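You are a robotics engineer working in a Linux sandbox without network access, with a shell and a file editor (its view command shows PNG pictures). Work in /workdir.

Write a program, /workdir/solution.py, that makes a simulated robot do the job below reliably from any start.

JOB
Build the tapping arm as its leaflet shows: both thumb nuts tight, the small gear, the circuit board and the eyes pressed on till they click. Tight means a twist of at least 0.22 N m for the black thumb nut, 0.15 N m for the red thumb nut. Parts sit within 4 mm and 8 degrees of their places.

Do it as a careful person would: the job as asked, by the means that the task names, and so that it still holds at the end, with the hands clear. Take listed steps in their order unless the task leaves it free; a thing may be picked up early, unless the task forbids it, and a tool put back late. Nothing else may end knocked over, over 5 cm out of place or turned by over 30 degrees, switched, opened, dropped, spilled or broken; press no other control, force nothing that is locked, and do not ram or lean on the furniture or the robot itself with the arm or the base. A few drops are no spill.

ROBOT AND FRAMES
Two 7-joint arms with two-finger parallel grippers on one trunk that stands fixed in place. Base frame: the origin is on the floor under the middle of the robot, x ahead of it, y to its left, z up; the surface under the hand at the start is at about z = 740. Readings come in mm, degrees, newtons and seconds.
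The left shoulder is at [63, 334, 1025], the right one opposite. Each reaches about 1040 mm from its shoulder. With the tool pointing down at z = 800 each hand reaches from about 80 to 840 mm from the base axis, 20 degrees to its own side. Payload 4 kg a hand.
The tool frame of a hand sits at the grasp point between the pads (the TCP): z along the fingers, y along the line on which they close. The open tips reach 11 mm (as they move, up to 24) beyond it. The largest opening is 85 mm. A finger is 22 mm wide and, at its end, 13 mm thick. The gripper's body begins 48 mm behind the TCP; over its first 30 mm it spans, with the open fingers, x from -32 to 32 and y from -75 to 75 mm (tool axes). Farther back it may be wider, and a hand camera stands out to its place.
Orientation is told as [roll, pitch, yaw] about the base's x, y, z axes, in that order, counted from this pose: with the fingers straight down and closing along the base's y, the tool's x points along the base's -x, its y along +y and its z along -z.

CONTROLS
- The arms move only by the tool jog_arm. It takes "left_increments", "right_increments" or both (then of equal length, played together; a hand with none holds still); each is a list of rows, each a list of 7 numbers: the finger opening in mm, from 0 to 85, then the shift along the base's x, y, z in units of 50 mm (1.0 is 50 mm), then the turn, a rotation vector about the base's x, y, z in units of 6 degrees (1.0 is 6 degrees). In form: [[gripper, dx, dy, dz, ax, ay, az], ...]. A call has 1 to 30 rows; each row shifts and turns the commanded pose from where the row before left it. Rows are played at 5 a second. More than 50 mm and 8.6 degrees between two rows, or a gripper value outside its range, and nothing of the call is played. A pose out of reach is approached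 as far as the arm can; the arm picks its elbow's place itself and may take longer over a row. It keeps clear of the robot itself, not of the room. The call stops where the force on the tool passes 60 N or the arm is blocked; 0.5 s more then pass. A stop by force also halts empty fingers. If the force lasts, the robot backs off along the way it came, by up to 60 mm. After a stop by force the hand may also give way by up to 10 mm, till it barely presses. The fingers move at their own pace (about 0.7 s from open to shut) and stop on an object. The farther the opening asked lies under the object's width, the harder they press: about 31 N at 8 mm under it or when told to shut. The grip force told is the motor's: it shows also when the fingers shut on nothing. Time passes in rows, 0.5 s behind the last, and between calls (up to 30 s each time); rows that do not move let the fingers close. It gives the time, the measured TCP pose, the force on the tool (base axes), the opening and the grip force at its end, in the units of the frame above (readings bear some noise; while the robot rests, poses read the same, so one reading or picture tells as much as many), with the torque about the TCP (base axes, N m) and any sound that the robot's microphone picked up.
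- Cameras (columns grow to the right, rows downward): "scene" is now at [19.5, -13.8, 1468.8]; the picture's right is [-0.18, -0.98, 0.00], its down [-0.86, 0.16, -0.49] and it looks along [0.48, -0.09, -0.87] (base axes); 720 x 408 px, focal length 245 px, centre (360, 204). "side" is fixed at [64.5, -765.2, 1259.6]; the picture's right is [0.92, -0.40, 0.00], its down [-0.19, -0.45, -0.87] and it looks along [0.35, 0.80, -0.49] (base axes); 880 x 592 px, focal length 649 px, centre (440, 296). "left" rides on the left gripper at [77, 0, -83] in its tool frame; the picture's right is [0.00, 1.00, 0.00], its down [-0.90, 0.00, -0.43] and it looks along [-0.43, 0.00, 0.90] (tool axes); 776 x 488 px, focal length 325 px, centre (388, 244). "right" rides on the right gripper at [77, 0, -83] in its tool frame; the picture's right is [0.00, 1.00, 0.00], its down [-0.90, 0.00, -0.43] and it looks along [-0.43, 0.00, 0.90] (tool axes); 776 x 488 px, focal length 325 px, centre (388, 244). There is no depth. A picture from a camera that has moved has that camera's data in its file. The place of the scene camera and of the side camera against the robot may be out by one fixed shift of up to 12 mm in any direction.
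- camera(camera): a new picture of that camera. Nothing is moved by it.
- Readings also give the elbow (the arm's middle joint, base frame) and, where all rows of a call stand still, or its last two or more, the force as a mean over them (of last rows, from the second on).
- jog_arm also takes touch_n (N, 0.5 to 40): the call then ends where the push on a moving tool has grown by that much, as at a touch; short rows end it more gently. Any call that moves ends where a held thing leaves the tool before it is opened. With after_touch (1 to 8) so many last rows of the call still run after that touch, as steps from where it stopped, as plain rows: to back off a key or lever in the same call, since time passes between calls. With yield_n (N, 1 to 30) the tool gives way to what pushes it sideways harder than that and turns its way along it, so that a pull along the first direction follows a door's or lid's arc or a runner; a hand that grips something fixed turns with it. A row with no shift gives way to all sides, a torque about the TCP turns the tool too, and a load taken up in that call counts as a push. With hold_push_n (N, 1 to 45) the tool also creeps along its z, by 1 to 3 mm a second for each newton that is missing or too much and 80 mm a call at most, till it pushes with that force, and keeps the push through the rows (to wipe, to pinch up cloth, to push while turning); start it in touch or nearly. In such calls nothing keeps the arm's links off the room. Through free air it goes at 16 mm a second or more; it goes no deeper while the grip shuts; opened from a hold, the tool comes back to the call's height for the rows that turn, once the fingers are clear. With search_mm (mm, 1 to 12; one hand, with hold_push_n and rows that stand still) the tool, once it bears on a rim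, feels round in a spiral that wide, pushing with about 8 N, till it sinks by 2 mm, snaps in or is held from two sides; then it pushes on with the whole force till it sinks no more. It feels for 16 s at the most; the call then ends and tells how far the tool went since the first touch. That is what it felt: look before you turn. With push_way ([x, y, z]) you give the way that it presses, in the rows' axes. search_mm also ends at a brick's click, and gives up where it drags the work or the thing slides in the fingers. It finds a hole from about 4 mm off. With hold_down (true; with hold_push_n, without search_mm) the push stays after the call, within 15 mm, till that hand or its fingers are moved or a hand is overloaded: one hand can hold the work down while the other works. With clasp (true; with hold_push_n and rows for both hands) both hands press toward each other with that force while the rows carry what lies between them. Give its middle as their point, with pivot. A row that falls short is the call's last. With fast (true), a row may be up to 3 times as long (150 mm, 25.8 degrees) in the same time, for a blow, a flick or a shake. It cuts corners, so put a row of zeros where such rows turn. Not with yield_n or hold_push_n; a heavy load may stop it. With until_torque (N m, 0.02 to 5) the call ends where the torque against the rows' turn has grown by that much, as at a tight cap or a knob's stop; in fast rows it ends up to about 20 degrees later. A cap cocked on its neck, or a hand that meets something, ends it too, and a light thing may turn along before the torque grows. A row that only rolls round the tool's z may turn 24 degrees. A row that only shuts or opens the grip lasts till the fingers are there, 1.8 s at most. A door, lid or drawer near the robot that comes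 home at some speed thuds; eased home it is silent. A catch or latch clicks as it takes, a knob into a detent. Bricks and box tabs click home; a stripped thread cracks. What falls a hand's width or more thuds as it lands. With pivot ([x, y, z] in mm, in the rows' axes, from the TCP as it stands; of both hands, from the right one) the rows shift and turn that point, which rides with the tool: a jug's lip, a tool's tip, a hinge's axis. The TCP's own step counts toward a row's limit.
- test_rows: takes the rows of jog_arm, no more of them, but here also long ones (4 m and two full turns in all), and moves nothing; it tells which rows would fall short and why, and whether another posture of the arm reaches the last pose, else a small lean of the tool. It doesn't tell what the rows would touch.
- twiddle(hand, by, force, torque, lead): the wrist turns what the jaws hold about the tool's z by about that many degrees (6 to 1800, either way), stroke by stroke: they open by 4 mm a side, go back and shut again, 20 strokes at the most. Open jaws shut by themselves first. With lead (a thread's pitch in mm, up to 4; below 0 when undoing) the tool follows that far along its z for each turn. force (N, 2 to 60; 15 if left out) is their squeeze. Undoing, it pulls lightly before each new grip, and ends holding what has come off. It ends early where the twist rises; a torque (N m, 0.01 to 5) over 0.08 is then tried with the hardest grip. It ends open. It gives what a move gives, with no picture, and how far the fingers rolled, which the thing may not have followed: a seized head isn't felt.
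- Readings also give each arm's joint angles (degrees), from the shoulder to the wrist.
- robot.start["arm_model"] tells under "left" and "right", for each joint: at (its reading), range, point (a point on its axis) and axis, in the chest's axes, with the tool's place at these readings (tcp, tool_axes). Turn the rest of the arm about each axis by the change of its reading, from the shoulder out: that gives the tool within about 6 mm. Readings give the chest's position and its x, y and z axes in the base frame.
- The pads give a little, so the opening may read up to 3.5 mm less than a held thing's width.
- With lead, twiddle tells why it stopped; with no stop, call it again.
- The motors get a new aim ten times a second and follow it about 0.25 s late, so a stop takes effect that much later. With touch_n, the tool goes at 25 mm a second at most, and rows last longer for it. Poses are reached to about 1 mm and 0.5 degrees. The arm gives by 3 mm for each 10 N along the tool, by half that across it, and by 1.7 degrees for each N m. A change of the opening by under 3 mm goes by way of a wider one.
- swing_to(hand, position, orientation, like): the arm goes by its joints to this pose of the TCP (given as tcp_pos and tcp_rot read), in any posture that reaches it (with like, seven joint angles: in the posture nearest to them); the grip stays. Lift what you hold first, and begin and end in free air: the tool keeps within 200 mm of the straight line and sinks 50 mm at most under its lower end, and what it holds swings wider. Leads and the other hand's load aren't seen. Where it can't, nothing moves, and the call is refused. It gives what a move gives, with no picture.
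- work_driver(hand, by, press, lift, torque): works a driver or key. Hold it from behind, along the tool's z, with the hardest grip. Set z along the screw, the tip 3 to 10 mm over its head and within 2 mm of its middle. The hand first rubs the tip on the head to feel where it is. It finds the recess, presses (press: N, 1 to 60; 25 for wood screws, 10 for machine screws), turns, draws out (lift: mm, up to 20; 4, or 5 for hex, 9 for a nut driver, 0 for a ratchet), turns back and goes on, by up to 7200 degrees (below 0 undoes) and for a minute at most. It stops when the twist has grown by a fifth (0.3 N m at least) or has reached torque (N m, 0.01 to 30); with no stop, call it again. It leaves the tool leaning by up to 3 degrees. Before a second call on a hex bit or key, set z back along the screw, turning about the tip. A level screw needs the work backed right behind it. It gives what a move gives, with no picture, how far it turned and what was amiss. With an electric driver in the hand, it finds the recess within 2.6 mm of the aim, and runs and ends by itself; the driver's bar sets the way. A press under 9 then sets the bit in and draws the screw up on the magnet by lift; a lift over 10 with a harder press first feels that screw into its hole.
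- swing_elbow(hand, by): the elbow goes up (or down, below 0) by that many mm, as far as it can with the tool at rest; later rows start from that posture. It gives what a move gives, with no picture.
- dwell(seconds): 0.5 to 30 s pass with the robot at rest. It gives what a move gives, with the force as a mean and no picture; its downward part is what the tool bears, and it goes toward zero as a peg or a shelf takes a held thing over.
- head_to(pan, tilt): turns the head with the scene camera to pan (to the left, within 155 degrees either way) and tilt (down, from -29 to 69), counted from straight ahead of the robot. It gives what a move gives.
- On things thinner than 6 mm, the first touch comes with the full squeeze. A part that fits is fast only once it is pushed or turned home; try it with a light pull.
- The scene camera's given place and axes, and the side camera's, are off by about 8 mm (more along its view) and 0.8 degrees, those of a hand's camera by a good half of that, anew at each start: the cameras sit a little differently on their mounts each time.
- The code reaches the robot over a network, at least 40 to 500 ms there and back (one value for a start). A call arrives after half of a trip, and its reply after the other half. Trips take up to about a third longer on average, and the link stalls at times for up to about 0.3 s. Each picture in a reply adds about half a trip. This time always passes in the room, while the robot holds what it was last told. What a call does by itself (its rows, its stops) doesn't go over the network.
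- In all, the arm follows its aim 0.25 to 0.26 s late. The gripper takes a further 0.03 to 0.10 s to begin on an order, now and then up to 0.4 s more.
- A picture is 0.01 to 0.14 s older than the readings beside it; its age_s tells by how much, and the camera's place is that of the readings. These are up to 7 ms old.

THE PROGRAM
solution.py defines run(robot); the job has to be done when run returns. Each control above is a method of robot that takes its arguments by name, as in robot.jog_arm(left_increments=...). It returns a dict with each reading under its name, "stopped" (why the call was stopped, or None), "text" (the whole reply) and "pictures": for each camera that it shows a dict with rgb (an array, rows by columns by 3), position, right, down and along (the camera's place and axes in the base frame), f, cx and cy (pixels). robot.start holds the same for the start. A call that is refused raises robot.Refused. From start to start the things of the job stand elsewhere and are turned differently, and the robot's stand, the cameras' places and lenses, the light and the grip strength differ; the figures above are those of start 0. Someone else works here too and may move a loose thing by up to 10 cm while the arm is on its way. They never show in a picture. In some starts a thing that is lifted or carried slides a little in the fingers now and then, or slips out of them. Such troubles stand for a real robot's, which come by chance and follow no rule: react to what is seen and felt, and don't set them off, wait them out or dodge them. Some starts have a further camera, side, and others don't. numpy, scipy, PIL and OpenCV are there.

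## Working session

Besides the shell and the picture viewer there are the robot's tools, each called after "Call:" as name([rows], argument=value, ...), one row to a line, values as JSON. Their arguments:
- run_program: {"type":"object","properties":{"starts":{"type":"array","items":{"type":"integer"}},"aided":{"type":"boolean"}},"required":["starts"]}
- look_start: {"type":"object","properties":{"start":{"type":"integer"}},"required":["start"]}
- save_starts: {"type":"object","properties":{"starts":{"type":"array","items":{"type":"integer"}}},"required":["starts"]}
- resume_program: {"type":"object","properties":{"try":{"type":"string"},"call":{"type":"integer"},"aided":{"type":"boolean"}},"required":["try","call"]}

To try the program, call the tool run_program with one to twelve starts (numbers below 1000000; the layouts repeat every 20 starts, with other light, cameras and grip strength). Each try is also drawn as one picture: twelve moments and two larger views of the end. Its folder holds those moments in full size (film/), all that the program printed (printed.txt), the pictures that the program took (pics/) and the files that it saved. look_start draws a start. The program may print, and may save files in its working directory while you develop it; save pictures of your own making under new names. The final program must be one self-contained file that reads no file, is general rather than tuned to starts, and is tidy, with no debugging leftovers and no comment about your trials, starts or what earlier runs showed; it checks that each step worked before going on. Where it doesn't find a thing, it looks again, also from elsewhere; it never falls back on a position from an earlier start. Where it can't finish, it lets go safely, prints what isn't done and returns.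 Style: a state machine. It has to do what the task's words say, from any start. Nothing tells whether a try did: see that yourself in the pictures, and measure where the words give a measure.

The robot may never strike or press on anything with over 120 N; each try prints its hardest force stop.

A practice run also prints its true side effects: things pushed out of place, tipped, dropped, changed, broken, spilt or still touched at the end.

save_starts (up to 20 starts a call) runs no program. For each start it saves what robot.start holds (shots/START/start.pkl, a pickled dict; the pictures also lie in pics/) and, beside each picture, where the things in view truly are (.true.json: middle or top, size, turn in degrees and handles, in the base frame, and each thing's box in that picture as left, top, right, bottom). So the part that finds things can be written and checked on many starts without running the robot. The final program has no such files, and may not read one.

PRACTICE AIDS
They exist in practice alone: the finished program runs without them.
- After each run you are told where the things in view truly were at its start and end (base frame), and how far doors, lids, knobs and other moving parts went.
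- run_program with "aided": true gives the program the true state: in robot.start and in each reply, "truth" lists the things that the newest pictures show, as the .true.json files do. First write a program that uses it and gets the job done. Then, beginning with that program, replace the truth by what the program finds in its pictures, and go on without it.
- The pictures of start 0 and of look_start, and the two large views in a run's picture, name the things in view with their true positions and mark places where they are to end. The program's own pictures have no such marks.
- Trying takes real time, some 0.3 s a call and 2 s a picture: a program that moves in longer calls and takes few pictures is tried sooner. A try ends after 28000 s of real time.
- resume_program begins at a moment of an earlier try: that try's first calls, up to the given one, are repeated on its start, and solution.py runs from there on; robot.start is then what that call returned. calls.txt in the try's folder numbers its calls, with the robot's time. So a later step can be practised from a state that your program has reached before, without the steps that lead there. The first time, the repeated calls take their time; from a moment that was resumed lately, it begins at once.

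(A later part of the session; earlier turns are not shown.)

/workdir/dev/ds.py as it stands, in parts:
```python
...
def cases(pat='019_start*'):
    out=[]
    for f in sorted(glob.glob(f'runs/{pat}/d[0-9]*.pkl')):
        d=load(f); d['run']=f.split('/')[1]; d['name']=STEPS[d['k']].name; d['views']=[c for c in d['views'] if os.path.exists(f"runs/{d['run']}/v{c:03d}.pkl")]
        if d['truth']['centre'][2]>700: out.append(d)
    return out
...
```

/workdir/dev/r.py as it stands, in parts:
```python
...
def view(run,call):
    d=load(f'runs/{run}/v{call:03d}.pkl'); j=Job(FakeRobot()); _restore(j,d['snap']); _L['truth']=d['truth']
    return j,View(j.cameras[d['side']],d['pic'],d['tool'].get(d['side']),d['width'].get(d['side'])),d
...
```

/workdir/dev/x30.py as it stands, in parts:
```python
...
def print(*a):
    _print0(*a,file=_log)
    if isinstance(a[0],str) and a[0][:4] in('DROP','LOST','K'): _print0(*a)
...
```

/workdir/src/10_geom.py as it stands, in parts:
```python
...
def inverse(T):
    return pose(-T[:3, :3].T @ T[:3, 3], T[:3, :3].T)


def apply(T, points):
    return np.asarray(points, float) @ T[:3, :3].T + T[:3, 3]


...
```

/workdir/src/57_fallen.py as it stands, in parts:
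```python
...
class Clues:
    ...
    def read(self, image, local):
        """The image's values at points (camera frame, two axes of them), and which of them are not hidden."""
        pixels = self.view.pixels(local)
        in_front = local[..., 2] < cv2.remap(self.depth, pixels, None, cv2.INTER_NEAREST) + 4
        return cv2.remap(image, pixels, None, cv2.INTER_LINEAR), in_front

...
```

```bash
cd /workdir && cat src/60_job.py
```

```text
# --------------------------------------------------------------------------
# The job, as a state machine: each state is a method that returns the next
# --------------------------------------------------------------------------

PARKING = {side: unwound(side, (260, 620 * sign, 1100, 100 * sign, 0)) for side, sign in SIDES.items()}
# Places on the bench, from its near left corner, at which each hand looks.
SIGHTS = {"left": [(120, -130), (350, -90)], "right": [(120, -720), (360, -690)]}
PATIENCE = 12


class Setback(Exception):
    """Something did not go as planned; the job goes on from what is known."""


class Defeat(Exception):
    """The job cannot be finished."""


class Job:
    def __init__(self, robot):
        self.link, self.place = Link(robot), Workplace()
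        self.arms = {side: Arm(self.link, side) for side in SIDES}
        self.cameras = {name: Camera(name) for name in ("scene", *SIDES)}
        # The part in work, its grasp, its pose in the jaws, where it came from, and where
        # it is to be set down if it does not go to its seat.
        self.part = self.grasp = self.held = self.origin = self.spot = None
        self.setbacks, self.misses, self.beaten = 0, 0, False

    def run(self, state=None):
        state = state or self.prepare
        while state:
            try:
                state = self.enter(state)
            except Exception as trouble:
                print(f"{state.__name__}: {trouble}")
                self.setbacks += 1
                if self.beaten or state == self.withdraw:
                    state = self.report if state == self.withdraw else self.withdraw
                elif isinstance(trouble, Defeat) or self.setbacks > PATIENCE:
                    state = self.give_up
                else:
                    state = self.recover

    def enter(self, state):
        return state()

    # ---- Means that the states share

    @property
    def arm(self):
        return self.arms[self.grasp.side]

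    def check(self, stopped):
        if stopped:
            raise Setback(stopped)

    def route(self, arm, goal, opening=0):
        loaded = self.held is not None and arm is self.arm
        load = apply(self.held, self.part.shape.underside) if loaded else None
        relief = self.place.relief(self.part.pose) if loaded else self.place.relief()
        return find_route(arm.side, arm.stance, goal, relief, max(arm.width, opening), load)

    def follow(self, arm, goal, opening=None):
        """Takes a hand, and what it holds, along a clear route. False if there is none."""
        route = self.route(arm, goal, opening or 0)
        if route is None or not arm.reaches(route):
            return False
        self.check(arm.move(route[0]) or arm.move(*route[1:], opening=opening, rest=1))
        return True

    def travel(self, arm, goal, opening=None):
        """The same, with the other hand out of the way, and by way of the home posture if need be."""
        for other in self.arms.values():
            if other is not arm and goal is not PARKING[arm.side]:
                self.park(other)
        if (arm.wound_up and self.held is None) or not self.follow(arm, goal, opening):
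            if not self.follow(arm, HOMES[arm.side]):
                arm.shift((0, 0, max(0, 1000 - arm.stance[2])))
            self.check(arm.swing_home())
            if not self.follow(arm, goal, opening):
                raise Setback("there is no clear way")

    def park(self, arm):
        if np.linalg.norm((arm.stance - PARKING[arm.side])[:3]) > 20:
            self.travel(arm, PARKING[arm.side])

    def look(self, arm):
        if self.held is not None:
            self.part.pose = self.arm.tool @ self.held
        picture = self.link.call("camera", camera=arm.side)["pictures"][arm.side]
        return View(self.cameras[arm.side], picture, arm.tool, arm.width)

    def look_at(self, arm, target, distance, twist=None, aside=0.0):
        """A list with a view of the target, empty if the hand cannot get one."""
        stances = viewpoints(arm.side, target, distance, self.place.relief(), [self.place.face], aside)
        if twist is not None:
            stances = stances[np.abs(twist_of(arm.side, stances) - twist) < 35]
        for stance in stances[:3]:
            if self.route(arm, stance, 85):
                self.travel(arm, stance, 85 if self.held is None else None)
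                return [self.look(arm)]
        return []

    # ---- States: getting to know the workplace

    def prepare(self):
        """Both hands go up, into an elbow-up posture and out of the head's view."""
        for side, arm in self.arms.items():
            arm.move(at_height(arm.stance, HOMES[side][2]), opening=85)
            self.check(arm.swing_home() or arm.move(PARKING[side]))
        return self.overview

    def overview(self):
        for aim in (None, (0, 55), (-20, 48), (20, 48)):
            if aim:
                self.link.call("head_to", pan=aim[0], tilt=aim[1])
            picture = self.link.call("camera", camera="scene")["pictures"]["scene"]
            if self.place.read_overview(View(self.cameras["scene"], picture)):
                return self.survey
        raise Defeat("the base, the bench or the leaflet is not to be seen")

    def survey(self):
        """Each hand's camera is calibrated on the base; then the parts are looked for in all its pictures."""
        place, views = self.place, []
        for side, arm in self.arms.items():
            own = []
            for k, twist in enumerate((60, 120, 180, 180, 240, 300)[::SIDES[side]]):
                own += self.look_at(arm, apply(place.base, (0, 0, 25)), 270, twist, 90 * (-1) ** k)
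            for x, y in SIGHTS[side]:
                own += self.look_at(arm, apply(place.bench, (x, y, 0)), 330)
            if not own or not place.calibrate(own):
                raise Setback(f"the {side} hand's camera did not find the base")
            views += own
        if not place.read_room(views):
            raise Setback("the leaflet or the bench was not found again")
        place.identify(views)
        return self.choose

    def search(self):
        """Looks for lost parts round their last places, then for the needed one all over the bench."""
        place = self.place
        for part in place.parts:
            if part.lead is not None:
                lead, part.lead = part.lead, None
                for side in sorted(SIDES, key=lambda side: -SIDES[side] * lead[1]):
                    views = self.look_at(self.arms[side], lead, 280, aside=60) if part.pose is None else []
                    if views:
                        place.review(views[0])
                        place.identify(views)
        for twist, side in itertools.product((None, 100, 260), SIDES):
            for x, y in [(130, -400 + 100 * SIDES[side])] + SIGHTS[side]:
                if self.part.pose is not None:
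                    return self.choose
                views = self.look_at(self.arms[side], apply(place.bench, (x, y, 0)), 280, twist)
                if views:
                    place.identify(views)
        raise Defeat(f"the {self.part.name} is not to be found")

    # ---- States: fetching a part

    def choose(self):
        """Takes the leaflet's next part and plans how to carry it, if need be by way of a free spot."""
        place = self.place
        if self.beaten:
            return self.withdraw
        self.grasp, self.part = None, next((part for part in place.parts if not part.fitted), None)
        if self.part is None:
            return self.withdraw
        if place.part("tapper").pose is None:
            self.part = place.part("tapper")
        part = self.part
        if part.pose is None or any(other.lead is not None for other in place.parts):
            return self.search
        self.grasp, self.spot = Planner(part, place.relief(part.pose), place.seat(part)).plan(place.bench)
        if self.grasp is None:
            raise Defeat(f"no hand can take the {part.name} to its place")
        return self.approach

    def approach(self):
        """Looks at the part from just above it; it may have been moved meanwhile."""
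        part, grasp, arm = self.part, self.grasp, self.arm
        self.travel(arm, grasp.pick + HOVER * UP, min(85, grasp.grip.width + PLAY_AT_PICK))
        view, before = self.look(arm), part.pose
        found = self.place.pinpoint(view, part)
        self.place.review(view)
        if not found or any(other.lead is not None for other in self.place.parts):
            raise Setback("a part is not where it was")
        turn_ = wrap(yaw_of(part.pose) - yaw_of(before), part.kind.period) if part.kind.period else 0.0
        if np.linalg.norm(part.pose[:2, 3] - before[:2, 3]) > 6 or abs(turn_) > 10:
            return self.choose
        grasp.pick = grip_stance(grasp.grip, part.pose, grasp.pick[3] + turn_, grasp.pick[4])
        return self.take

    def take(self):
        part, grasp, arm = self.part, self.grasp, self.arm
        above = min(part.shape.high[2] - grasp.grip.floor + 6, 30)
        self.check(arm.move(grasp.pick + (above + 10) * UP, pace=15) or arm.move(grasp.pick + above * UP, pace=5)
                   or arm.move(grasp.pick, pace=3, touch_n=5))
        arm.set_jaws(0)
        if not self.gripping():
            raise Setback(f"the jaws did not close on the {part.name}")
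        self.held, self.origin, self.misses = centred(inverse(arm.tool) @ part.pose, grasp.grip), part.pose, 0
        return self.carry

    def gripping(self):
        return -4 < self.arm.width - self.grasp.grip.width < 2.5

    # ---- States: putting it on

    def goal(self):
        return self.place.seat(self.part) if self.spot is None else self.spot

    def target(self):
        """The stance that brings the held part to its goal."""
        return delivery(self.part.kind, self.held, self.goal(), self.grasp.place[3])

    def gap(self):
        return self.arm.stance[2] - self.target()[2]

    def entry(self):
        return self.part.step.entry if self.spot is None else self.part.socket

    def carry(self):
        part = self.part
        stance = best_delivery(self.grasp, part.kind, self.held, self.goal(), self.place.relief(part.pose))
        if stance is not None:
            self.grasp.place = stance
        elif self.spot is None:
            return self.take_back
        self.travel(self.arm, self.target() + (self.entry() + ABOVE_ENTRY) * UP)
        return self.align if self.spot is None else self.set_down

    def take_back(self):
        """The part goes back to where it was, to be taken anew."""
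        self.spot, self.grasp.place = self.origin, self.grasp.pick
        return self.carry

    def set_down(self):
        self.arm.shift((0, 0, -self.gap() - 5), pace=1.5, touch_n=3)
        if self.part.socket:
            self.sink(10)
        return self.release

    def measure(self):
        """Measures the part in the jaws, and its seat, in one picture. Tells whether the part
        sits as it did, and gives the view if the base is in it about where it was."""
        part, place, arm = self.part, self.place, self.arm
        view = self.look(arm)
        steady = place.track_held(view, part, arm.tool, self.grasp.grip)
        self.held = inverse(arm.tool) @ part.pose
        if not place.track_base(view):
            return steady, None
        if part.step.parent != "base":
            place.track_fitted(view, place.part(part.step.parent))
        return steady, view

    def align(self):
        steady, view = self.measure()
        if view is None:
            return self.find_base
        if not steady and not self.part.socket:
            self.misses = 2
            raise Setback(f"the {self.part.name} has slid in the jaws")
        self.check(self.arm.home_in(self.target() + (self.entry() + (4 if steady else 8)) * UP))
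        return self.lower

    def find_base(self):
        self.rise(ABOVE_ENTRY + 50)
        for twist in (None, 100, 260):
            views = self.look_at(self.arm, self.place.base[:3, 3], 330, twist)
            if views and self.place.find_base(views[0]):
                self.misses -= 1
                raise Setback("the base is not where it was")
        raise Defeat("the base is not to be found")

    def sink(self, to_gap, leeway=2.5):
        """Goes down to that gap or till the part touches; where it stops short, it feels for the way in."""
        for feel in (True, True, False):
            self.arm.shift((0, 0, max(to_gap - 12, -4) - self.gap()), pace=1.5, touch_n=3)
            if self.gap() <= to_gap or self.link.clicked:
                return
            if feel:
                self.arm.push(6, search_mm=min(3 + 2 * max(self.misses, 0), 8))
        if self.gap() > to_gap + leeway:
            raise Setback(f"the {self.part.name} stopped {self.gap():.1f} mm short")

    def lower(self):
        self.link.sounds.clear()
        if self.part.name == "tapper":
            return self.thread_through
        self.sink(self.part.step.rest[1] + 1.5)
        return self.release if self.link.clicked else self.verify

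    def thread_through(self):
        """The tapper goes into the forearm's hole, swings the forearm over the cup, and goes down into that."""
        arm = self.arm
        self.sink(48)
        error = apply(self.place.base, (*CUP, 0)) - (arm.tool @ self.held)[:3, 3]
        self.check(arm.shift((*error[:2], 0), pace=1))
        self.sink(5, leeway=5)
        return self.verify

    def verify(self):
        """Before the jaws open: the part has to be seen at its seat."""
        part, step = self.part, self.part.step
        _, view = self.measure()
        if view is None:
            return self.find_base
        error = (part.pose - self.goal())[:3, 3] - (0, 0, np.clip(self.gap(), *step.rest))
        if np.linalg.norm(np.cross(error, unit(part.pose[:3, 3] - view.eye))) > (6 if part.socket else 3.5):
            raise Setback(f"the {part.name} is not at its seat")
        return self.press if step.clicks else self.tighten if step.thread else self.release

    def press(self):
        for newtons in (6, 10, 14, 18, 22, 26):
            if not self.link.clicked:
                self.arm.push(newtons, rows=4, yield_n=3)
        self.arm.push(1)
        if not self.link.clicked:
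            raise Setback(f"the {self.part.name} did not click")
        return self.release

    def tighten(self):
        """Turns the nut down till it is tight. One that binds early, or never takes, comes off again."""
        step, arm = self.part.step, self.arm
        needed, rolled, tight = 360 * step.thread / step.lead, 0.0, False
        for _ in range(10):
            if not tight and rolled < needed + 900:
                reply = self.link.call("twiddle", hand=arm.side, by=720, torque=step.torque, lead=step.lead)
                rolled += abs(reply["fingers rolled"])
                tight = "torque asked for" in (reply["stopped"] or "")
        if tight and (needed - rolled) * step.lead / 360 < 2.5:
            return self.release
        if tight:
            self.link.call("twiddle", hand=arm.side, by=-min(rolled + 360, 1800), lead=-step.lead)
        arm.set_jaws(0)
        raise Setback(f"the {step.name} did not take its thread")

    def release(self):
        part, arm = self.part, self.arm
        arm.set_jaws(max(arm.width, self.grasp.grip.width + PLAY_AT_PLACE))
        if self.spot is None and part.step.clicks and not self.link.clicked:
            arm.set_jaws(0)
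            raise Setback(f"the {part.name} came off again")
        part.pose = pose(self.goal()[:3, 3], yaw=yaw_of(arm.tool @ self.held))
        self.held, part.fitted = None, self.spot is None
        self.check(arm.shift((0, 0, HOVER), pace=12))
        return self.confirm if part.fitted else self.choose

    def confirm(self):
        """The part has to have stayed at its seat; it is looked at from other sides if that is in doubt."""
        part, place, arm = self.part, self.place, self.arm
        for twist in (None, 180, 90, 270):
            for view in self.look_at(arm, part.pose[:3, 3], 200, twist) if twist else [self.look(arm)]:
                if (place.track_base(view) or place.find_base(view)) and place.track_fitted(view, part):
                    self.setbacks = 0
                    return self.choose
        part.fitted = False
        part.lose()
        raise Setback(f"the {part.name} has not stayed at its seat")

    # ---- States: setbacks and the end

    def rise(self, above_entry):
        self.arm.shift((0, 0, max(0, self.entry() + above_entry - self.gap())), pace=8)

    def recover(self):
        """Gets the hand clear, and goes on with what it holds or begins the part anew."""
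        if self.place.rough:
            return self.prepare if self.place.base is None else self.overview
        if self.grasp is None:
            return self.choose
        part, arm = self.part, self.arm
        if self.held is not None and arm.width < 3:
            part.pose, self.held = arm.tool @ self.held, None
            part.lose()
        if self.held is None:
            if part.pose is not None:
                part.failures.append(self.grasp)
            arm.set_jaws(max(arm.width, self.grasp.grip.width + PLAY_AT_PICK))
            arm.shift((0, 0, 30))
            return self.choose
        self.rise(ABOVE_ENTRY)
        self.misses += 1
        if self.misses > (4 if part.socket else 1) or not self.gripping():
            return self.take_back
        return self.carry

    def give_up(self):
        self.beaten = True
        if self.held is None or self.arm.width < 3:
            return self.withdraw
        self.rise(ABOVE_ENTRY)
        return self.take_back

    def withdraw(self):
        """Both hands go clear; what one of them still holds is first lowered onto whatever is under it."""
        for arm in self.arms.values():
            if arm.opening == 0:
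                if arm.width > 3:
                    arm.shift((0, 0, TABLE - arm.stance[2]), pace=3, touch_n=3)
                arm.set_jaws(arm.width + PLAY_AT_PLACE)
                arm.shift((0, 0, HOVER))
        self.held = None
        for arm in self.arms.values():
            self.park(arm)
        return self.report

    def report(self):
        missing = [part.name for part in self.place.parts if not part.fitted]
        print("Not done: " + ", ".join(missing) if missing else "The tapping arm is built.")


def run(robot):
    Job(robot).run()
```

```bash
cd /workdir && cat dev/mk.py dev/hook.py dev/r.py dev/ds.py dev/x30.py dev/t40.py; ls dev; ls runs | tail -40; df -h /workdir | tail -1
```

```text
"""python dev/mk.py [dev | resume RUN CALL [state]] -> solution.py"""
import sys,glob,os,base64
s=''.join(open(f).read() for f in sorted(glob.glob('src/*.py')))
if len(sys.argv)>1:
    h=open('dev/hook.py').read()
    if sys.argv[1]=='resume':
        c=int(sys.argv[3]); h=h.replace('RESUME=None','RESUME=%r'%((c,base64.b64encode(open(f'runs/{sys.argv[2]}/s{c:03d}.pkl','rb').read()).decode(),(sys.argv+[None])[4]),))
    if os.environ.get('X'): h+='\n'+open(os.environ['X']).read()
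    s+='\n\n'+h
open('solution.py','w').write(s); compile(s,'solution.py','exec'); print(len(s.splitlines()),'lines')
# ---- dev hook
import pickle,time,base64
np.set_printoptions(precision=1,suppress=True,linewidth=200)
_N={'arm base':'base','blue motor':'motor','yellow battery':'battery','orange spacer':'spacer','big white gear':'big gear','teal upper arm':'upper arm','brass ring':'ring','white forearm':'forearm','purple tapper':'tapper','small red gear':'small gear','green circuit board':'board','black thumb nut':'black nut','red thumb nut':'red nut','googly eye':'eye'}
_L=dict(n=0,truth=[],log=[],job=None,state='')
_call=Link.call
_print=print; _log=open('log.txt','w',buffering=1)
def print(*a):
    _print(*a,file=_log)
    if isinstance(a[0],str) and not a[0].startswith('  '): _print(_L['n'],*[str(x)[:110] for x in a])
def _c(self,control,**k):
    _L['n']+=1
    r=_call(self,control,**k)
    if control=='camera':
        _L['truth']=r.get('truth') or []; j=_L['job']
        pickle.dump(dict(pic=r['pictures'][k['camera']],side=k['camera'],truth=_L['truth'],state=_L['state'],snap=_snap(j),tool={s:a.tool for s,a in j.arms.items()},width={s:a.width for s,a in j.arms.items()}),open('v%03d.pkl'%_L['n'],'wb'))
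    st=r.get('stopped'); h=r.get('heard')
    if control=='swing_to' and _L['n']>6 or control=='test_rows' and 'short' in r['text']: print('    >',_L['n'],control,r['text'][-200:] if control=='test_rows' else '',_L['job'].link.readings['left_joint angles'],_L['job'].link.readings['right_joint angles'])
    if control=='twiddle': print('    >',_L['n'],'twiddle',{k:v for k,v in r.items() if 'roll' in k or 'stroke' in k},st or '',h or '')
    elif st or h: print('    >',_L['n'],control,'TOUCH' if st and 'changed by as much' in st else 'SEARCHED' if st and 'sank and bears' in st else (st or '')[:250],h or '')
    return r
Link.call=_c
def _snap(j):
    p=j.place; g=j.grasp
    return dict(bench=p.bench,leaflet=p.leaflet,base=p.base,block=p.block,rough=p.rough,parts=[{k:v for k,v in q.__dict__.items() if k not in('step','kind','shape','failures')} for q in p.parts],
      cams={n:(c.mount,c.wood) for n,c in j.cameras.items()},part=p.parts.index(j.part) if j.part else None,opening={s:a.opening for s,a in j.arms.items()},
      grasp=g and (g.cost,g.side,j.part.kind.grips.index(g.grip) if j.part and g.grip in j.part.kind.grips else 0,g.pick,g.place),
      rest={k:v for k,v in j.__dict__.items() if k not in('link','place','arms','cameras','part','grasp')})
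def _restore(j,d):
    p=j.place
    for k in('bench','leaflet','base','block','rough'): setattr(p,k,d[k])
    for q,x in zip(p.parts,d['parts']): q.__dict__.update(x)
    for n,(m,w) in d['cams'].items(): j.cameras[n].mount,j.cameras[n].wood=m,w
    j.part=None if d['part'] is None else p.parts[d['part']]; j.__dict__.update(d['rest'])
    for s,o in d['opening'].items(): j.arms[s].opening=o
    if d['grasp'] and j.part: g=d['grasp']; j.grasp=Grasp(g[0],g[1],j.part.kind.grips[g[2]],g[3],g[4])
def _err(name,T):
    c=[t for t in _L['truth'] if _N.get(t['name'])==name and 'centre' in t]
    if T is None or not c: return f'{name}:-'
    sh=BASE if name=='base' else KINDS[name].shape; m=apply(T,sh.middle)
    t=min(c,key=lambda t:np.linalg.norm(m-t['centre'])); per=360 if name=='base' else KINDS[name].period
    return f"{name}:{m-t['centre']}"+(' y%.1f'%wrap(yaw_of(T)-t.get('yaw',0),per) if per else '')+(' t%.0f/%s'%(tilt_of(T),t.get('tilt')) if tilt_of(T)>1.5 or t.get('tilt') else '')
_fit=fit_edges
def fit_edges(*a,**k):
    f=_fit(*a,**k); n=next((n for n,x in KINDS.items() if x.shape is a[1]),'base')
    _L.setdefault('sup',{}); _L['sup'][n]=max(_L['sup'].get(n,0),f.support); return f
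_enter=Job.enter
def _e(self,state):
    n=state.__name__; _L.update(job=self,state=n,sup={}); n0=_L['n']; t=time.process_time()
    pickle.dump((n,_snap(self)),open('s%03d.pkl'%n0,'wb'))
    try: return _enter(self,state)
    except (Setback,Defeat): raise
    except Exception:
        import traceback; _print(traceback.format_exc(),file=_log); raise
    finally:
        p=self.part; x=''; c0=_L['n']
        if n=='survey': x=' '.join(f'{s}{c.mount[:3,3]}' for s,c in self.cameras.items())+' '+_err('base',self.place.base)+' missing '+str([q.name for q in self.place.parts if q.pose is None])
        if n=='choose' and p and self.grasp: x=f'== {p.name} {self.grasp.side} {self.grasp.cost:.1f} w{self.grasp.grip.width:.0f} lean {self.grasp.pick[4]:.0f}'+(f' via {self.spot[:2,3]}' if self.spot is not None else '')
        if n in('approach','align','confirm','verify') and p: x=_err(p.name,p.pose)
        if n in('align','confirm'): x+=' '+_err('base',self.place.base)
        if n=='align' and p.step.parent!='base': x+=' '+_err(p.step.parent,self.place.part(p.step.parent).pose)
        if n=='take': x='w%.1f'%self.arm.width
        if n in('lower','press','tighten','thread_through') and self.held is not None: x='gap %.1f F%s'%(self.gap(),np.array(self.arm.reading('ft_force')))
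        if n not in('carry','prepare','release'): print(n0,n,x,' '.join('%s=%.2f'%(k[:3],v) for k,v in _L['sup'].items()),'[%.0fs]'%(time.process_time()-t) if time.process_time()-t>4 else '')
Job.enter=_e
RESUME=None
def run(robot):
    j=Job(robot); _L['job']=j
    if RESUME:
        _L['n']=RESUME[0]; n,d=pickle.loads(base64.b64decode(RESUME[1])); _restore(j,d); j.run(getattr(j,RESUME[2] or n))
    else: j.run()
    import resource; print('  END clock',j.link.readings.get('clock'),'calls',_L['n'],'cpu',time.process_time(),'MB',resource.getrusage(0).ru_maxrss//1024)
import sys; sys.path.insert(0,'dev')
from world import *
exec(src(99)); exec(open('dev/hook.py').read().split('_call=Link.call')[0]); exec('def _snap'+open('dev/hook.py').read().split('def _snap')[1].split('_fit=fit_edges')[0])
class FakeRobot:
    start={f'{s}_width':85 for s in SIDES}
    class Refused(Exception): pass
def job(run,call):
    j=Job(FakeRobot()); n,d=load(f'runs/{run}/s{call:03d}.pkl'); _restore(j,d); return j
def view(run,call):
    d=load(f'runs/{run}/v{call:03d}.pkl'); j=Job(FakeRobot()); _restore(j,d['snap']); _L['truth']=d['truth']
    return j,View(j.cameras[d['side']],d['pic'],d['tool'].get(d['side']),d['width'].get(d['side'])),d
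def calls(run): return sorted(int(os.path.basename(f)[1:-4]) for f in glob.glob(f'runs/{run}/v*.pkl'))
exec('def draw'+open('dev/v.py').read().split('def draw')[1])
def tpose(name,near=None):
    c=[t for t in _L['truth'] if _N.get(t['name'])==name and 'centre' in t]
    if not c: return None
    t=min(c,key=lambda t:0 if near is None else np.linalg.norm(near[:3,3]-t['centre'])); sh=BASE if name=='base' else KINDS[name].shape
    return pose(t['centre'],yaw=t.get('yaw',0))@pose(-sh.middle)
def full(v,items,scale=1.0):
    im=cv2.resize(gam(v.rgb,.7),None,fx=scale,fy=scale,interpolation=cv2.INTER_CUBIC)
    for shape,T,others in items:
        p,t=visible_edges(v,shape,T,others)
        if not len(p): continue
        o,w,_=edge_terms(v,p,t,T,1.5)
        for q,k in zip(v.project(apply(T,p)),w): cv2.circle(im,tuple(np.round(((q+.5)*scale-.5)*16).astype(int)),12,(0,255,255) if k>.4 else (255,0,0),-1,cv2.LINE_AA,4)
    return im
err=_err; L=_L; N=_N
exec(open('dev/r.py').read())
def cases(pat='019_start*'):
    out=[]
    for f in sorted(glob.glob(f'runs/{pat}/d[0-9]*.pkl')):
        d=load(f); d['run']=f.split('/')[1]; d['name']=STEPS[d['k']].name; d['views']=[c for c in d['views'] if os.path.exists(f"runs/{d['run']}/v{c:03d}.pkl")]
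        if d['truth']['centre'][2]>700: out.append(d)
    return out
def scene(d):
    j,v,_=view(d['run'],d['views'][-1]); vs=[]
    for c in d['views']:
        x=load(f"runs/{d['run']}/v{c:03d}.pkl"); vs.append(View(j.cameras[x['side']],x['pic'],x['tool'][x['side']],x['width'][x['side']]))
    return j,vs
# dataset of fallen parts: lets go of parts on their way, and looks at them
_seat=Workplace.seat
def _nominal(self,part):
    if part.step.parent=='base' or self.part(part.step.parent).fitted: return _seat(self,part)
    return _nominal(self,self.part(part.step.parent))@part.step.seat
Workplace.seat=_nominal
_relief=Workplace.relief
def _rel(self,*without):
    r=_relief(self,*without)
    if not _L.get('plain'):
        for c,rad in _L.get('extra',[]):
            r.patches.append((c[2]+rad,circle(rad,c[:2])))
        r.patches.sort(key=lambda p:p[0])
    return r
Workplace.relief=_rel
class DJob(Job):
    def setup(self):
        self.rng=np.random.default_rng(int(abs(sum(self.link.readings['left_tcp_pos'])+sum(self.link.readings['right_joint angles']))*10))
        self.K=int(self.rng.choice([0,0,2,4,6,7,9,10,11,12])); self.gone=[]; print('K',self.K)
    def choose(self):
        place=self.place
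        if self.beaten: return self.withdraw
        left=[k for k,p in enumerate(place.parts) if not p.fitted and k not in self.gone]
        if not left: return self.withdraw
        if left[0]<self.K and not self.gone: return Job.choose(self)
        self.grasp,self.part,self.spot=None,place.parts[left[0]],None; part=self.part; self.setbacks=0
        for p in place.parts: p.lead=None
        if part.pose is not None and len(part.failures)<2:
            _L['plain']=1; self.grasp=Planner(part,place.relief(part.pose,*[place.parts[k].pose for k in self.gone]),place.seat(part)).best(part.pose,place.seat(part)) ; _L['plain']=0
        if self.grasp is None: self.gone.append(left[0]); return self.choose
        return self.approach
    def carry(self):
        k=self.place.parts.index(self.part)
        if k<self.K and not self.gone: return Job.carry(self)
        arm=self.arm; rng=self.rng; goal=self.target()+(self.entry()+ABOVE_ENTRY)*UP
        for up in (0,15,30,50,80):
            route=self.route(arm,goal+up*UP)
            if route: break
        if not route or not arm.reaches(route): self.gone.append(k); arm.set_jaws(arm.width+10); self.held=None; arm.shift((0,0,60)); return self.choose
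        self.check(arm.move(route[0]))
        rows=arm.rows(arm.waypoints(route[1:],40)); wide=min(85,arm.width+12)
        if rng.random()<(0.6 if not self.gone else 0.15):
            rows+=[[0,*rng.normal(0,1.5,2)/50,-rng.uniform(0,10)/50,0,0,0]]+arm.still(1); n=len(rows); how='seat'
        else: n=int(len(rows)*rng.uniform(.3,1)); how='way'
        rows=rows[:n]+[[wide]+list(r[1:]) for r in (rows+arm.still(3))[n:n+3]]
        arm.play(rows); arm.opening=wide; self.how=how
        return self.record
    def recover(self):
        if self.held is not None and self.arm.width<3: self.how='real'; return self.record
        return Job.recover(self)
    def record(self):
        arm,part,place=self.arm,self.part,self.place; k=place.parts.index(part)
        lead=apply(arm.tool@self.held,part.shape.middle); self.held=None; part.pose=None; self.gone.append(k); arm.shift((0,0,70))
        def where(near):
            c=[t for t in _L['truth'] if _N.get(t['name'])==part.name and 'centre' in t and all(q.pose is None or np.linalg.norm(apply(q.pose,q.shape.middle)-t['centre'])>5 for q in place.parts if q.name==part.name)]
            return min(c,key=lambda t:np.linalg.norm(near-t['centre'])) if c else None
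        _L['extra']=_L.get('extra',[])+[(np.r_[lead[:2],800],40)]
        seen=[]; self.look_at(arm,np.r_[lead[:2],TABLE+15],280); seen.append(_L['n']); t=where(lead)
        if t is None: self.link.call('camera',camera='scene'); t=where(lead)
        _L['extra'].pop()
        if t is None: print('LOST',part.name); return self.choose
        c=np.array(t['centre'],float); _L['extra'].append((c,min(np.linalg.norm(part.shape.high-part.shape.low)/2,30)))
        for twist in (70,145,215,290):
            try:
                if self.look_at(arm,c+self.rng.normal(0,8,3),210,twist): seen.append(_L['n'])
            except Setback as e: print('  no view',e)
        t=where(c) or t
        print(f"DROP {part.name} {self.how} h{lead[2]-TABLE:.0f} d{np.linalg.norm((c-lead)[:2]):.0f} at{apply(inverse(place.base),t['centre'])} t{t.get('tilt',0)}")
        pickle.dump(dict(k=k,lead=lead,truth=t,views=seen,how=self.how,gone=list(self.gone)),open('d%02d.pkl'%k,'wb'))
        return self.choose
def _snap2(j,f=_snap):
    d=f(j); d['rest']={k:v for k,v in d['rest'].items() if k!='rng'}; return d
_snap=_snap2
_print0=_print
def print(*a):
    _print0(*a,file=_log)
    if isinstance(a[0],str) and a[0][:4] in('DROP','LOST','K'): _print0(*a)
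def run(robot):
    j=DJob(robot); _L['job']=j; j.setup(); j.run()
exec(open('dev/ds.py').read())
C=cases(); ims=[]; a=sys.argv[1:]
for i in (range(int(a[0][1]),len(C),2) if a[0][0]=='h' else map(int,a)):
    d=C[i]; j,vs=scene(d); vs=vs[1:] if len(vs)>3 else vs; P=j.place; kind=KINDS[d['name']]; sh=kind.shape; c=np.array(d['truth']['centre'],float); t0=time.time()
    cl=[Clues(v,sh,P.screens(),P.bench) for v in vs]; t1=time.time()
    H=heaps(cl,c+[11,7,0],P.relief(),5); t2=time.time()
    D=[np.linalg.norm(h-c) for h in H]; k=next((k for k,x in enumerate(D) if x<max(20,sh.radius,45*(d['name']=='tapper'))),None)
    if k is None: print(i,d['name'],'no heap',np.round(D)); continue
    Ts,m=likely_poses(cl,H[k]); T=Ts[0]; e=apply(T,sh.middle)-c; tt=d['truth'].get('tilt',0); te=abs(tilt_of(T)-tt)
    if kind.two_sided: te=min(te,abs(180-tilt_of(T)-tt))
    parts=np.mean([x.merits(T[None],np.linalg.norm(x.view.eye-c),1.5) for x in cl],0)[:,0]
    print(i,d['name'],f'heap {k}/{len(H)} e{D[k]:.0f}',e,f"tilt {tilt_of(T):.0f}/{tt} m{m[0]:.2f} {parts[0]:.2f} {parts[1]:.2f}",'%.0fs'%(time.time()-t0),'BAD' if np.linalg.norm(e*[1,1,.6])>3.5 or te>12 else '',flush=True)
all_side.png
base_x.pkl
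base_x2.pkl
cal1.py
calib0.py
colstats.pkl
dim2.py
dims.py
ds.py
fitbase.py
fitbase2.py
fitparts.py
hook.py
leaf_0_10.png
leaf_0_110.png
leaf_0_210.png
leaf_1_10.png
leaf_1_110.png
leaf_1_210.png
leaf_2_10.png
leaf_2_110.png
leaf_2_210.png
lib0.py
mk.py
mounts.pkl
offplan.py
ortho.py
r.py
room.py
src_ctx3
src_ctx4
stats.py
t.png
t1.py
t10.py
t11.py
t12.py
t13.py
t14.py
t15.py
t16.py
t17.py
t18.py
t19.py
t2.png
t2.py
t20.py
t21.py
t22.py
t23.py
t24.py
t25.py
t26.py
t27.py
t28.py
t29.py
t3.py
t30.py
t31.py
t32.py
t33.py
t34.py
t35.py
t36.py
t37.py
t38.py
t39.py
t4.py
t40.py
t41.py
t5.py
t6.py
t7.py
t8.py
t9.py
tab.py
tri.py
u.py
v.py
world.py
x1.py
x2.py
x20.py
x21.py
x3.py
x30.py
x3b.py
x4.py
x4b.py
x5.py
x5b.py
xh.py
011_start4
011_start7
011_start8
012_start13
013_start13
014_start1
014_start13
014_start6
015_start0
015_start2
015_start3
015_start4
015_start5
015_start6
015_start7
015_start8
016_start0
017_start0
018_start0
018_start12
018_start14
018_start15
018_start19
018_start4
018_start5
018_start6
018_start8
018_start9
019_start21
019_start22
019_start23
019_start24
019_start27
019_start28
019_start29
019_start30
019_start31
019_start33
019_start36
019_start37
/dev/vda        252G  5.8G   76G   8% /
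```

```bash
cd /workdir && grep -l "left the tool" runs/*/log.txt; for f in $(grep -l "left the tool" runs/01[458]*/log.txt); do echo "== $f"; grep -n -B3 -A3 "left the tool" $f | cut -c1-170 | head -60; done | head -220
```

```text
runs/015_start2/log.txt
runs/018_start0/log.txt
runs/018_start12/log.txt
runs/018_start5/log.txt
runs/019_start27/log.txt
== runs/015_start2/log.txt
64-200 choose == ring left 0.6 w24 lean 0  
65-200 approach ring:[ 0.9 -0.2  0.5] rin=0.63 
66-205 take w23.2  
67:    > 211 jog_arm stopped in row 6 (left hand): the held thing left the tool; the commanded pose is now the measured one 
68:carry: stopped in row 6 (left hand): the held thing left the tool; the commanded pose is now the measured one
69-211 recover   
70-213 choose == ring left 0.6 w24 lean 0  
71-213 search   
== runs/018_start0/log.txt
7-align: the battery has slid in the jaws
8-89 recover   
9-90 take_back   
10:    > 93 jog_arm stopped in row 10 (left hand): the held thing left the tool; the commanded pose is now the measured one thud
11:carry: stopped in row 10 (left hand): the held thing left the tool; the commanded pose is now the measured one
12-93 recover   
13-95 choose   
14-    > 162 swing_to  [-45.9, 5.2, 11.0, 90.9, -0.9, 84.1, 136.9] [-55.0, 1.2, -55.3, 90.4, 1.1, 88.9, 109.7]
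== runs/018_start12/log.txt
3-74 choose == battery left 0.9 w48 lean 0  
4-74 approach battery:[-0.  -0.3  0.5] y0.3 bat=0.44 
5-81 take w48.1  
6:    > 88 jog_arm stopped in row 3 (left hand): the held thing left the tool; the commanded pose is now the measured one 
7:carry: stopped in row 3 (left hand): the held thing left the tool; the commanded pose is now the measured one
8-88 recover   
9-90 choose   
10-90 search  bat=0.51 
--
28-135 choose == board left 3.4 w26 lean 8  
29-135 approach board:[-0.1  0.5  0. ] y0.2 boa=0.74 
30-139 take w26.2  
31:    > 146 jog_arm stopped in row 17 (left hand): the held thing left the tool; the commanded pose is now the measured one 
32:carry: stopped in row 17 (left hand): the held thing left the tool; the commanded pose is now the measured one
33-146 recover   
34-148 choose   
35-    > 230 swing_to  [-55.4, 1.5, -55.9, 90.3, 1.3, 88.9, 109.7] [-84.6, 7.4, -33.0, 89.6, 3.9, 84.1, 130.9]
== runs/018_start5/log.txt
23-130 find_base  bas=0.51 
24-find_base: the base is not where it was
25-136 recover   
26:    > 140 jog_arm stopped in row 30 (left hand): the held thing left the tool; the commanded pose is now the measured one 
27:carry: stopped in row 30 (left hand): the held thing left the tool; the commanded pose is now the measured one
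28-140 recover   
29-142 choose   
30-    > 198 swing_to  [25.3, -1.4, 25.0, 92.3, 0.6, 89.0, 109.9] [-35.3, 5.2, 22.9, 91.3, -2.1, 84.2, 138.2]
```

```bash
cd /workdir && cat dev/world.py dev/t26.py dev/t27.py | head -120; cat runs/018_start0/printed.txt | head -30; ls runs/018_start0 | head -20
```

```text
import sys; sys.path.insert(0,'dev')
from u import *
import json,time
def src(upto=99):
    return ''.join(open(f).read() for f in sorted(glob.glob('src/*.py')) if int(os.path.basename(f)[:2])<=upto)
NAMES={'arm base':'base','blue motor':'motor','yellow battery':'battery','orange spacer':'spacer','big white gear':'big gear','teal upper arm':'upper arm','brass ring':'ring','white forearm':'forearm','purple tapper':'tapper','small red gear':'small gear','green circuit board':'board','black thumb nut':'black nut','red thumb nut':'red nut','googly eye':'eye'}
def truth(s):
    T={}
    for f in sorted(glob.glob(f'shots/{s%20}/pics/*.true.json')):
        for t in json.load(open(f))['things']: T[(t['name'],tuple(t['centre']))]=t
    out={}; e=0
    for (n,c),t in sorted(T.items()):
        n=NAMES.get(n,n.split()[-1])
        if n=='eye': e+=1; n=f'eye {e}'
        out[n]=(c[0],c[1],t['foot_top_z'][0],t['yaw'])
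    return out
exec(open('dev/r.py').read())
# candidates: colour score and edge support, true against false
out=[]
for R in sys.argv[1:]:
    c0=[c for c in calls(R)[:20] if load(f'runs/{R}/v{c:03d}.pkl')['state']=='survey']
    j=job(R,c0[-1]); views=[]; TT={}
    for c in c0:
        _,v,d=view(R,c); v.camera=j.cameras[d['side']]; views.append(View(v.camera,d['pic'],d['tool'][d['side']],d['width'][d['side']]))
        for t in d['truth']:
            if 'centre' in t: TT[t['name'],tuple(t['centre'])]=N.get(t['name'])
    P=j.place
    for q in P.parts: q.pose=None
    P.block=None; line=[]
    for name in KINDS:
        part=P.part(name); row=[]
        for score,T in P.candidates(views,part):
            if score<.35: continue
            best=best_views(views,part.shape,T,P.screens(),3)
            if not best: continue
            sup=fit_lying(best[0],part.kind,match([best[0]],part.shape,T,3.9,0,P.screens())[1],P.screens()).support
            m=apply(T,part.shape.middle); ok=any(n==name and np.linalg.norm(m[:2]-c[:2])<7 for (_,c),n in TT.items())
            other=next((n for (_,c),n in TT.items() if n and np.linalg.norm(m[:2]-c[:2])<15),'?')
            out.append((R,name,ok,other,score,sup,len(best)))
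import collections
for name in KINDS:
    t=[(round(o[4]*100),round(o[5]*100)) for o in out if o[1]==name and o[2]]; f=sorted([(round(o[4]*100),round(o[5]*100),o[3][:4]) for o in out if o[1]==name and not o[2]],reverse=True)
    print(name,'T',' '.join('%d/%d'%x for x in t),' F',' '.join('%d/%d%s'%x for x in f[:12]))
exec(open('dev/r.py').read())
# post-release pictures: support and colour at the seat; and the same for the next seats still empty
import collections
pos=collections.defaultdict(list); neg=collections.defaultdict(list)
for R in sys.argv[1:]:
    for c in calls(R):
        d=load(f'runs/{R}/v{c:03d}.pkl')
        if d['state']!='release': continue
        j,v,d=view(R,c); P=j.place; P.track_base(v); part=j.part
        def sc(part):
            loose = part.name == "forearm"
            axes = pose((-37.5, 0, 7)) if loose else pose()
            freedom = (0.5, 0.5, 0.5, 1, 3, 6) if loose else (1.5, 1.5, 0.2, 0, 0, 3)
            trials = nudges(yaw=(0, -2, 2, -4, 4, -7, 7), pitch=(0, 3, -3)) if loose else nudges(yaw=tooth_turns(part.kind))
            f=fit_edges([v], part.shape, part.pose, freedom, P.screens(part.pose), axes, trials)
            return '%d/%d'%(100*f.support,100*verdict([v],part.shape,f.pose,P.screens(part.pose))[0])
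        pos[part.name].append(sc(part))
        k=P.parts.index(part)
        for q in P.parts[k+1:k+3]:
            if q.step.parent=='base' or P.part(q.step.parent).fitted:
                old=q.pose; q.pose=P.seat(q)
                if verdict([v],q.shape,q.pose,P.screens(q.pose))[1]>.6: neg[q.name].append(sc(q))
                q.pose=old
for n in KINDS: print(n,'T',*pos[n],' F',*neg[n])
89 align: the battery has slid in the jaws
93 carry: stopped in row 10 (left hand): the held thing left the tool; the commanded pose is now the measured one
209 search: the battery is not to be found
212 Not done: battery, motor, board, small gear, spacer, big gear, upper arm, ring, black nut, forearm, tapper, re
calls.txt
film
film.png
log.txt
pics
printed.txt
s000.pkl
s006.pkl
s007.pkl
s074.pkl
s081.pkl
s085.pkl
s088.pkl
s089.pkl
s090.pkl
s093.pkl
s095.pkl
s209.pkl
s212.pkl
solution.py
```

```bash
cd /workdir && cat > dev/t42.py <<'E'
exec(open('dev/ds.py').read())
C=cases(); import collections; R=collections.defaultdict(list)
for i,d in enumerate(C):
    j,v,_=view(d['run'],d['views'][-1]); c=np.array(d['truth']['centre'],float); b=apply(inverse(j.place.base),c)
    on=abs(b[0])<125 and abs(b[1])<75
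    R[d['name']].append(f"{i}:{d['how'][0]} h{d['lead'][2]-740:.0f} t{d['truth'].get('tilt',0):.0f} z{c[2]-740:.0f}{' B' if on else ''} d{np.linalg.norm((c-d['lead'])[:2]):.0f}")
for k,v in R.items(): print(k,'|',' | '.join(v))
E
python dev/t42.py; cat dev/offplan.py; cat dev/u.py | head -40
```

```text
battery | 0:s h47 t9 z31 B d2 | 14:w h75 t180 z9 d115 | 28:w h50 t0 z9 d82 | 39:w h74 t90 z13 d94 | 49:s h44 t19 z31 B d3
motor | 1:s h55 t57 z36 B d9 | 40:w h61 t90 z28 B d55 | 50:w h84 t0 z37 B d35
board | 2:w h61 t0 z6 d50 | 15:w h42 t0 z26 B d1 | 29:w h72 t0 z24 B d41 | 41:w h95 t180 z6 d148 | 51:w h60 t168 z7 d39
small gear | 3:w h80 t90 z29 B d25 | 16:w h121 t90 z28 B d9 | 30:w h128 t180 z6 d35 | 42:w h97 t0 z44 B d45 | 52:w h97 t0 z6 d77
spacer | 4:w h122 t180 z14 d194 | 31:w h123 t0 z32 B d2 | 43:w h123 t0 z32 B d1 | 53:s h115 t90 z10 d90
big gear | 5:w h113 t25 z15 d63 | 17:w h113 t74 z43 B d15 | 23:r h124 t0 z5 d8 | 32:w h112 t0 z23 B d51 | 54:w h112 t14 z27 B d41
upper arm | 6:w h122 t16 z38 B d101 | 18:s h122 t22 z61 B d61 | 24:w h126 t21 z84 B d1 | 33:w h139 t116 z10 d108 | 44:w h126 t29 z62 B d64 | 55:w h110 t0 z19 d42
ring | 7:w h112 t0 z22 B d48 | 19:w h195 t180 z4 d106 | 34:w h109 t63 z12 d73 | 45:w h111 t180 z4 d109 | 56:w h108 t0 z4 d88
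black nut | 8:s h106 t90 z35 B d46 | 12:r h102 t0 z90 B d0 | 20:w h115 t180 z25 B d48 | 25:s h105 t13 z103 B d1 | 35:s h109 t180 z25 B d39 | 46:w h127 t0 z7 d100 | 57:w h127 t162 z30 B d49
forearm | 9:w h121 t13 z38 B d9 | 13:s h117 t90 z44 B d31 | 21:w h119 t23 z54 B d7 | 26:w h170 t18 z22 d69 | 36:w h91 t0 z10 d59 | 47:w h114 t0 z10 d26
tapper | 10:w h146 t46 z53 B d27 | 11:s h139 t4 z63 B d1 | 22:s h141 t87 z7 d66 | 27:w h144 t26 z41 d84 | 37:w h141 t87 z7 d80 | 38:w h144 t87 z7 d195 | 48:w h142 t87 z7 d177 | 58:s h139 t44 z52 B d28
eye | 59:s h114 t86 z26 B d83 | 60:w h126 t86 z26 B d44
from world import *
exec(src(58))
def world(s):
    tr=truth(s); P={n:pose(v[:3],yaw=v[3]) for n,v in tr.items()}; Tx,Ty=tr['tapper'][:2]
    w=Workplace(); w.rough=False; w.bench=pose((Tx-150,Ty+710,740)); w.base=P['base']; w.block=pose((Tx,Ty,740))
    w.leaflet=P.get('leaflet',pose((Tx+237,Ty+330,740),yaw=-90))@pose(yaw=90); e=0
    for p in w.parts:
        if p.name=='eye': e+=1
        p.pose=P[p.name if p.name!='eye' else f'eye {e}']
    return w
def plan(w,p):
    out=''
    for _ in range(3):
        g,spot=Planner(p,w.relief(p.pose),w.seat(p)).plan(w.bench)
        if g is None: return out+'NONE',99
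        out+=f'{g.side[0]}{g.cost:.1f}'+(f'l{g.pick[4]:.0f}' if g.pick[4] else '')+('' if g.grip.firm else f'[w{g.grip.width:.0f}]')
        if spot is None: return out,g.cost
        out+='>'; p.pose=spot
    return out+'LOOP',99
if __name__=='__main__':
  for s in map(int,sys.argv[1:]):
    t0=time.time(); w=world(s); out=[]
    for p in w.parts:
        r,c=plan(w,p); p.pose=w.seat(p); p.fitted=True
        if c>3 or '>' in r: out.append(f'{p.name}:{r}')
    print(s,'%.0fs'%(time.time()-t0),' | '.join(out),flush=True)
import os; os.environ["OMP_NUM_THREADS"]="1"; os.environ["OPENBLAS_NUM_THREADS"]="1"
import pickle, numpy as np, cv2, glob
from PIL import Image
def load(f): return pickle.load(open(f,'rb'))
def sheet(ims,cols,out,scale=1):
    ims=[cv2.resize(i,None,fx=scale,fy=scale,interpolation=cv2.INTER_CUBIC) if scale!=1 else i for i in ims]
    h=max(i.shape[0] for i in ims); w=max(i.shape[1] for i in ims)
    rows=(len(ims)+cols-1)//cols
    W=np.zeros((h*rows,w*cols,3),np.uint8)
    for k,i in enumerate(ims): W[(k//cols)*h:(k//cols)*h+i.shape[0],(k%cols)*w:(k%cols)*w+i.shape[1]]=i
    Image.fromarray(W).save(out)
import os
from scipy.spatial.transform import Rotation as Rot
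np.set_printoptions(precision=3,suppress=True,linewidth=160)
def camRT(p):
    R=np.stack([p['right'],p['down'],p['along']],1).astype(float)
    U,_,V=np.linalg.svd(R); return U@V, np.array(p['position'],float)
def proj0(p,X):
    R,t=camRT(p); q=(np.asarray(X,float)-t)@R
    return q[...,:2]/q[...,2:]*p['f']+[p['cx']-.5,p['cy']-.5]
def gam(im,g=0.7): return (255*(im/255.)**g).astype(np.uint8)
def crop(im,c,r,size):
    s=size/(2*r); M=np.array([[s,0,size/2-s*c[0]],[0,s,size/2-s*c[1]]])
    return cv2.warpAffine(im,M,(size,size),flags=cv2.INTER_CUBIC)
```

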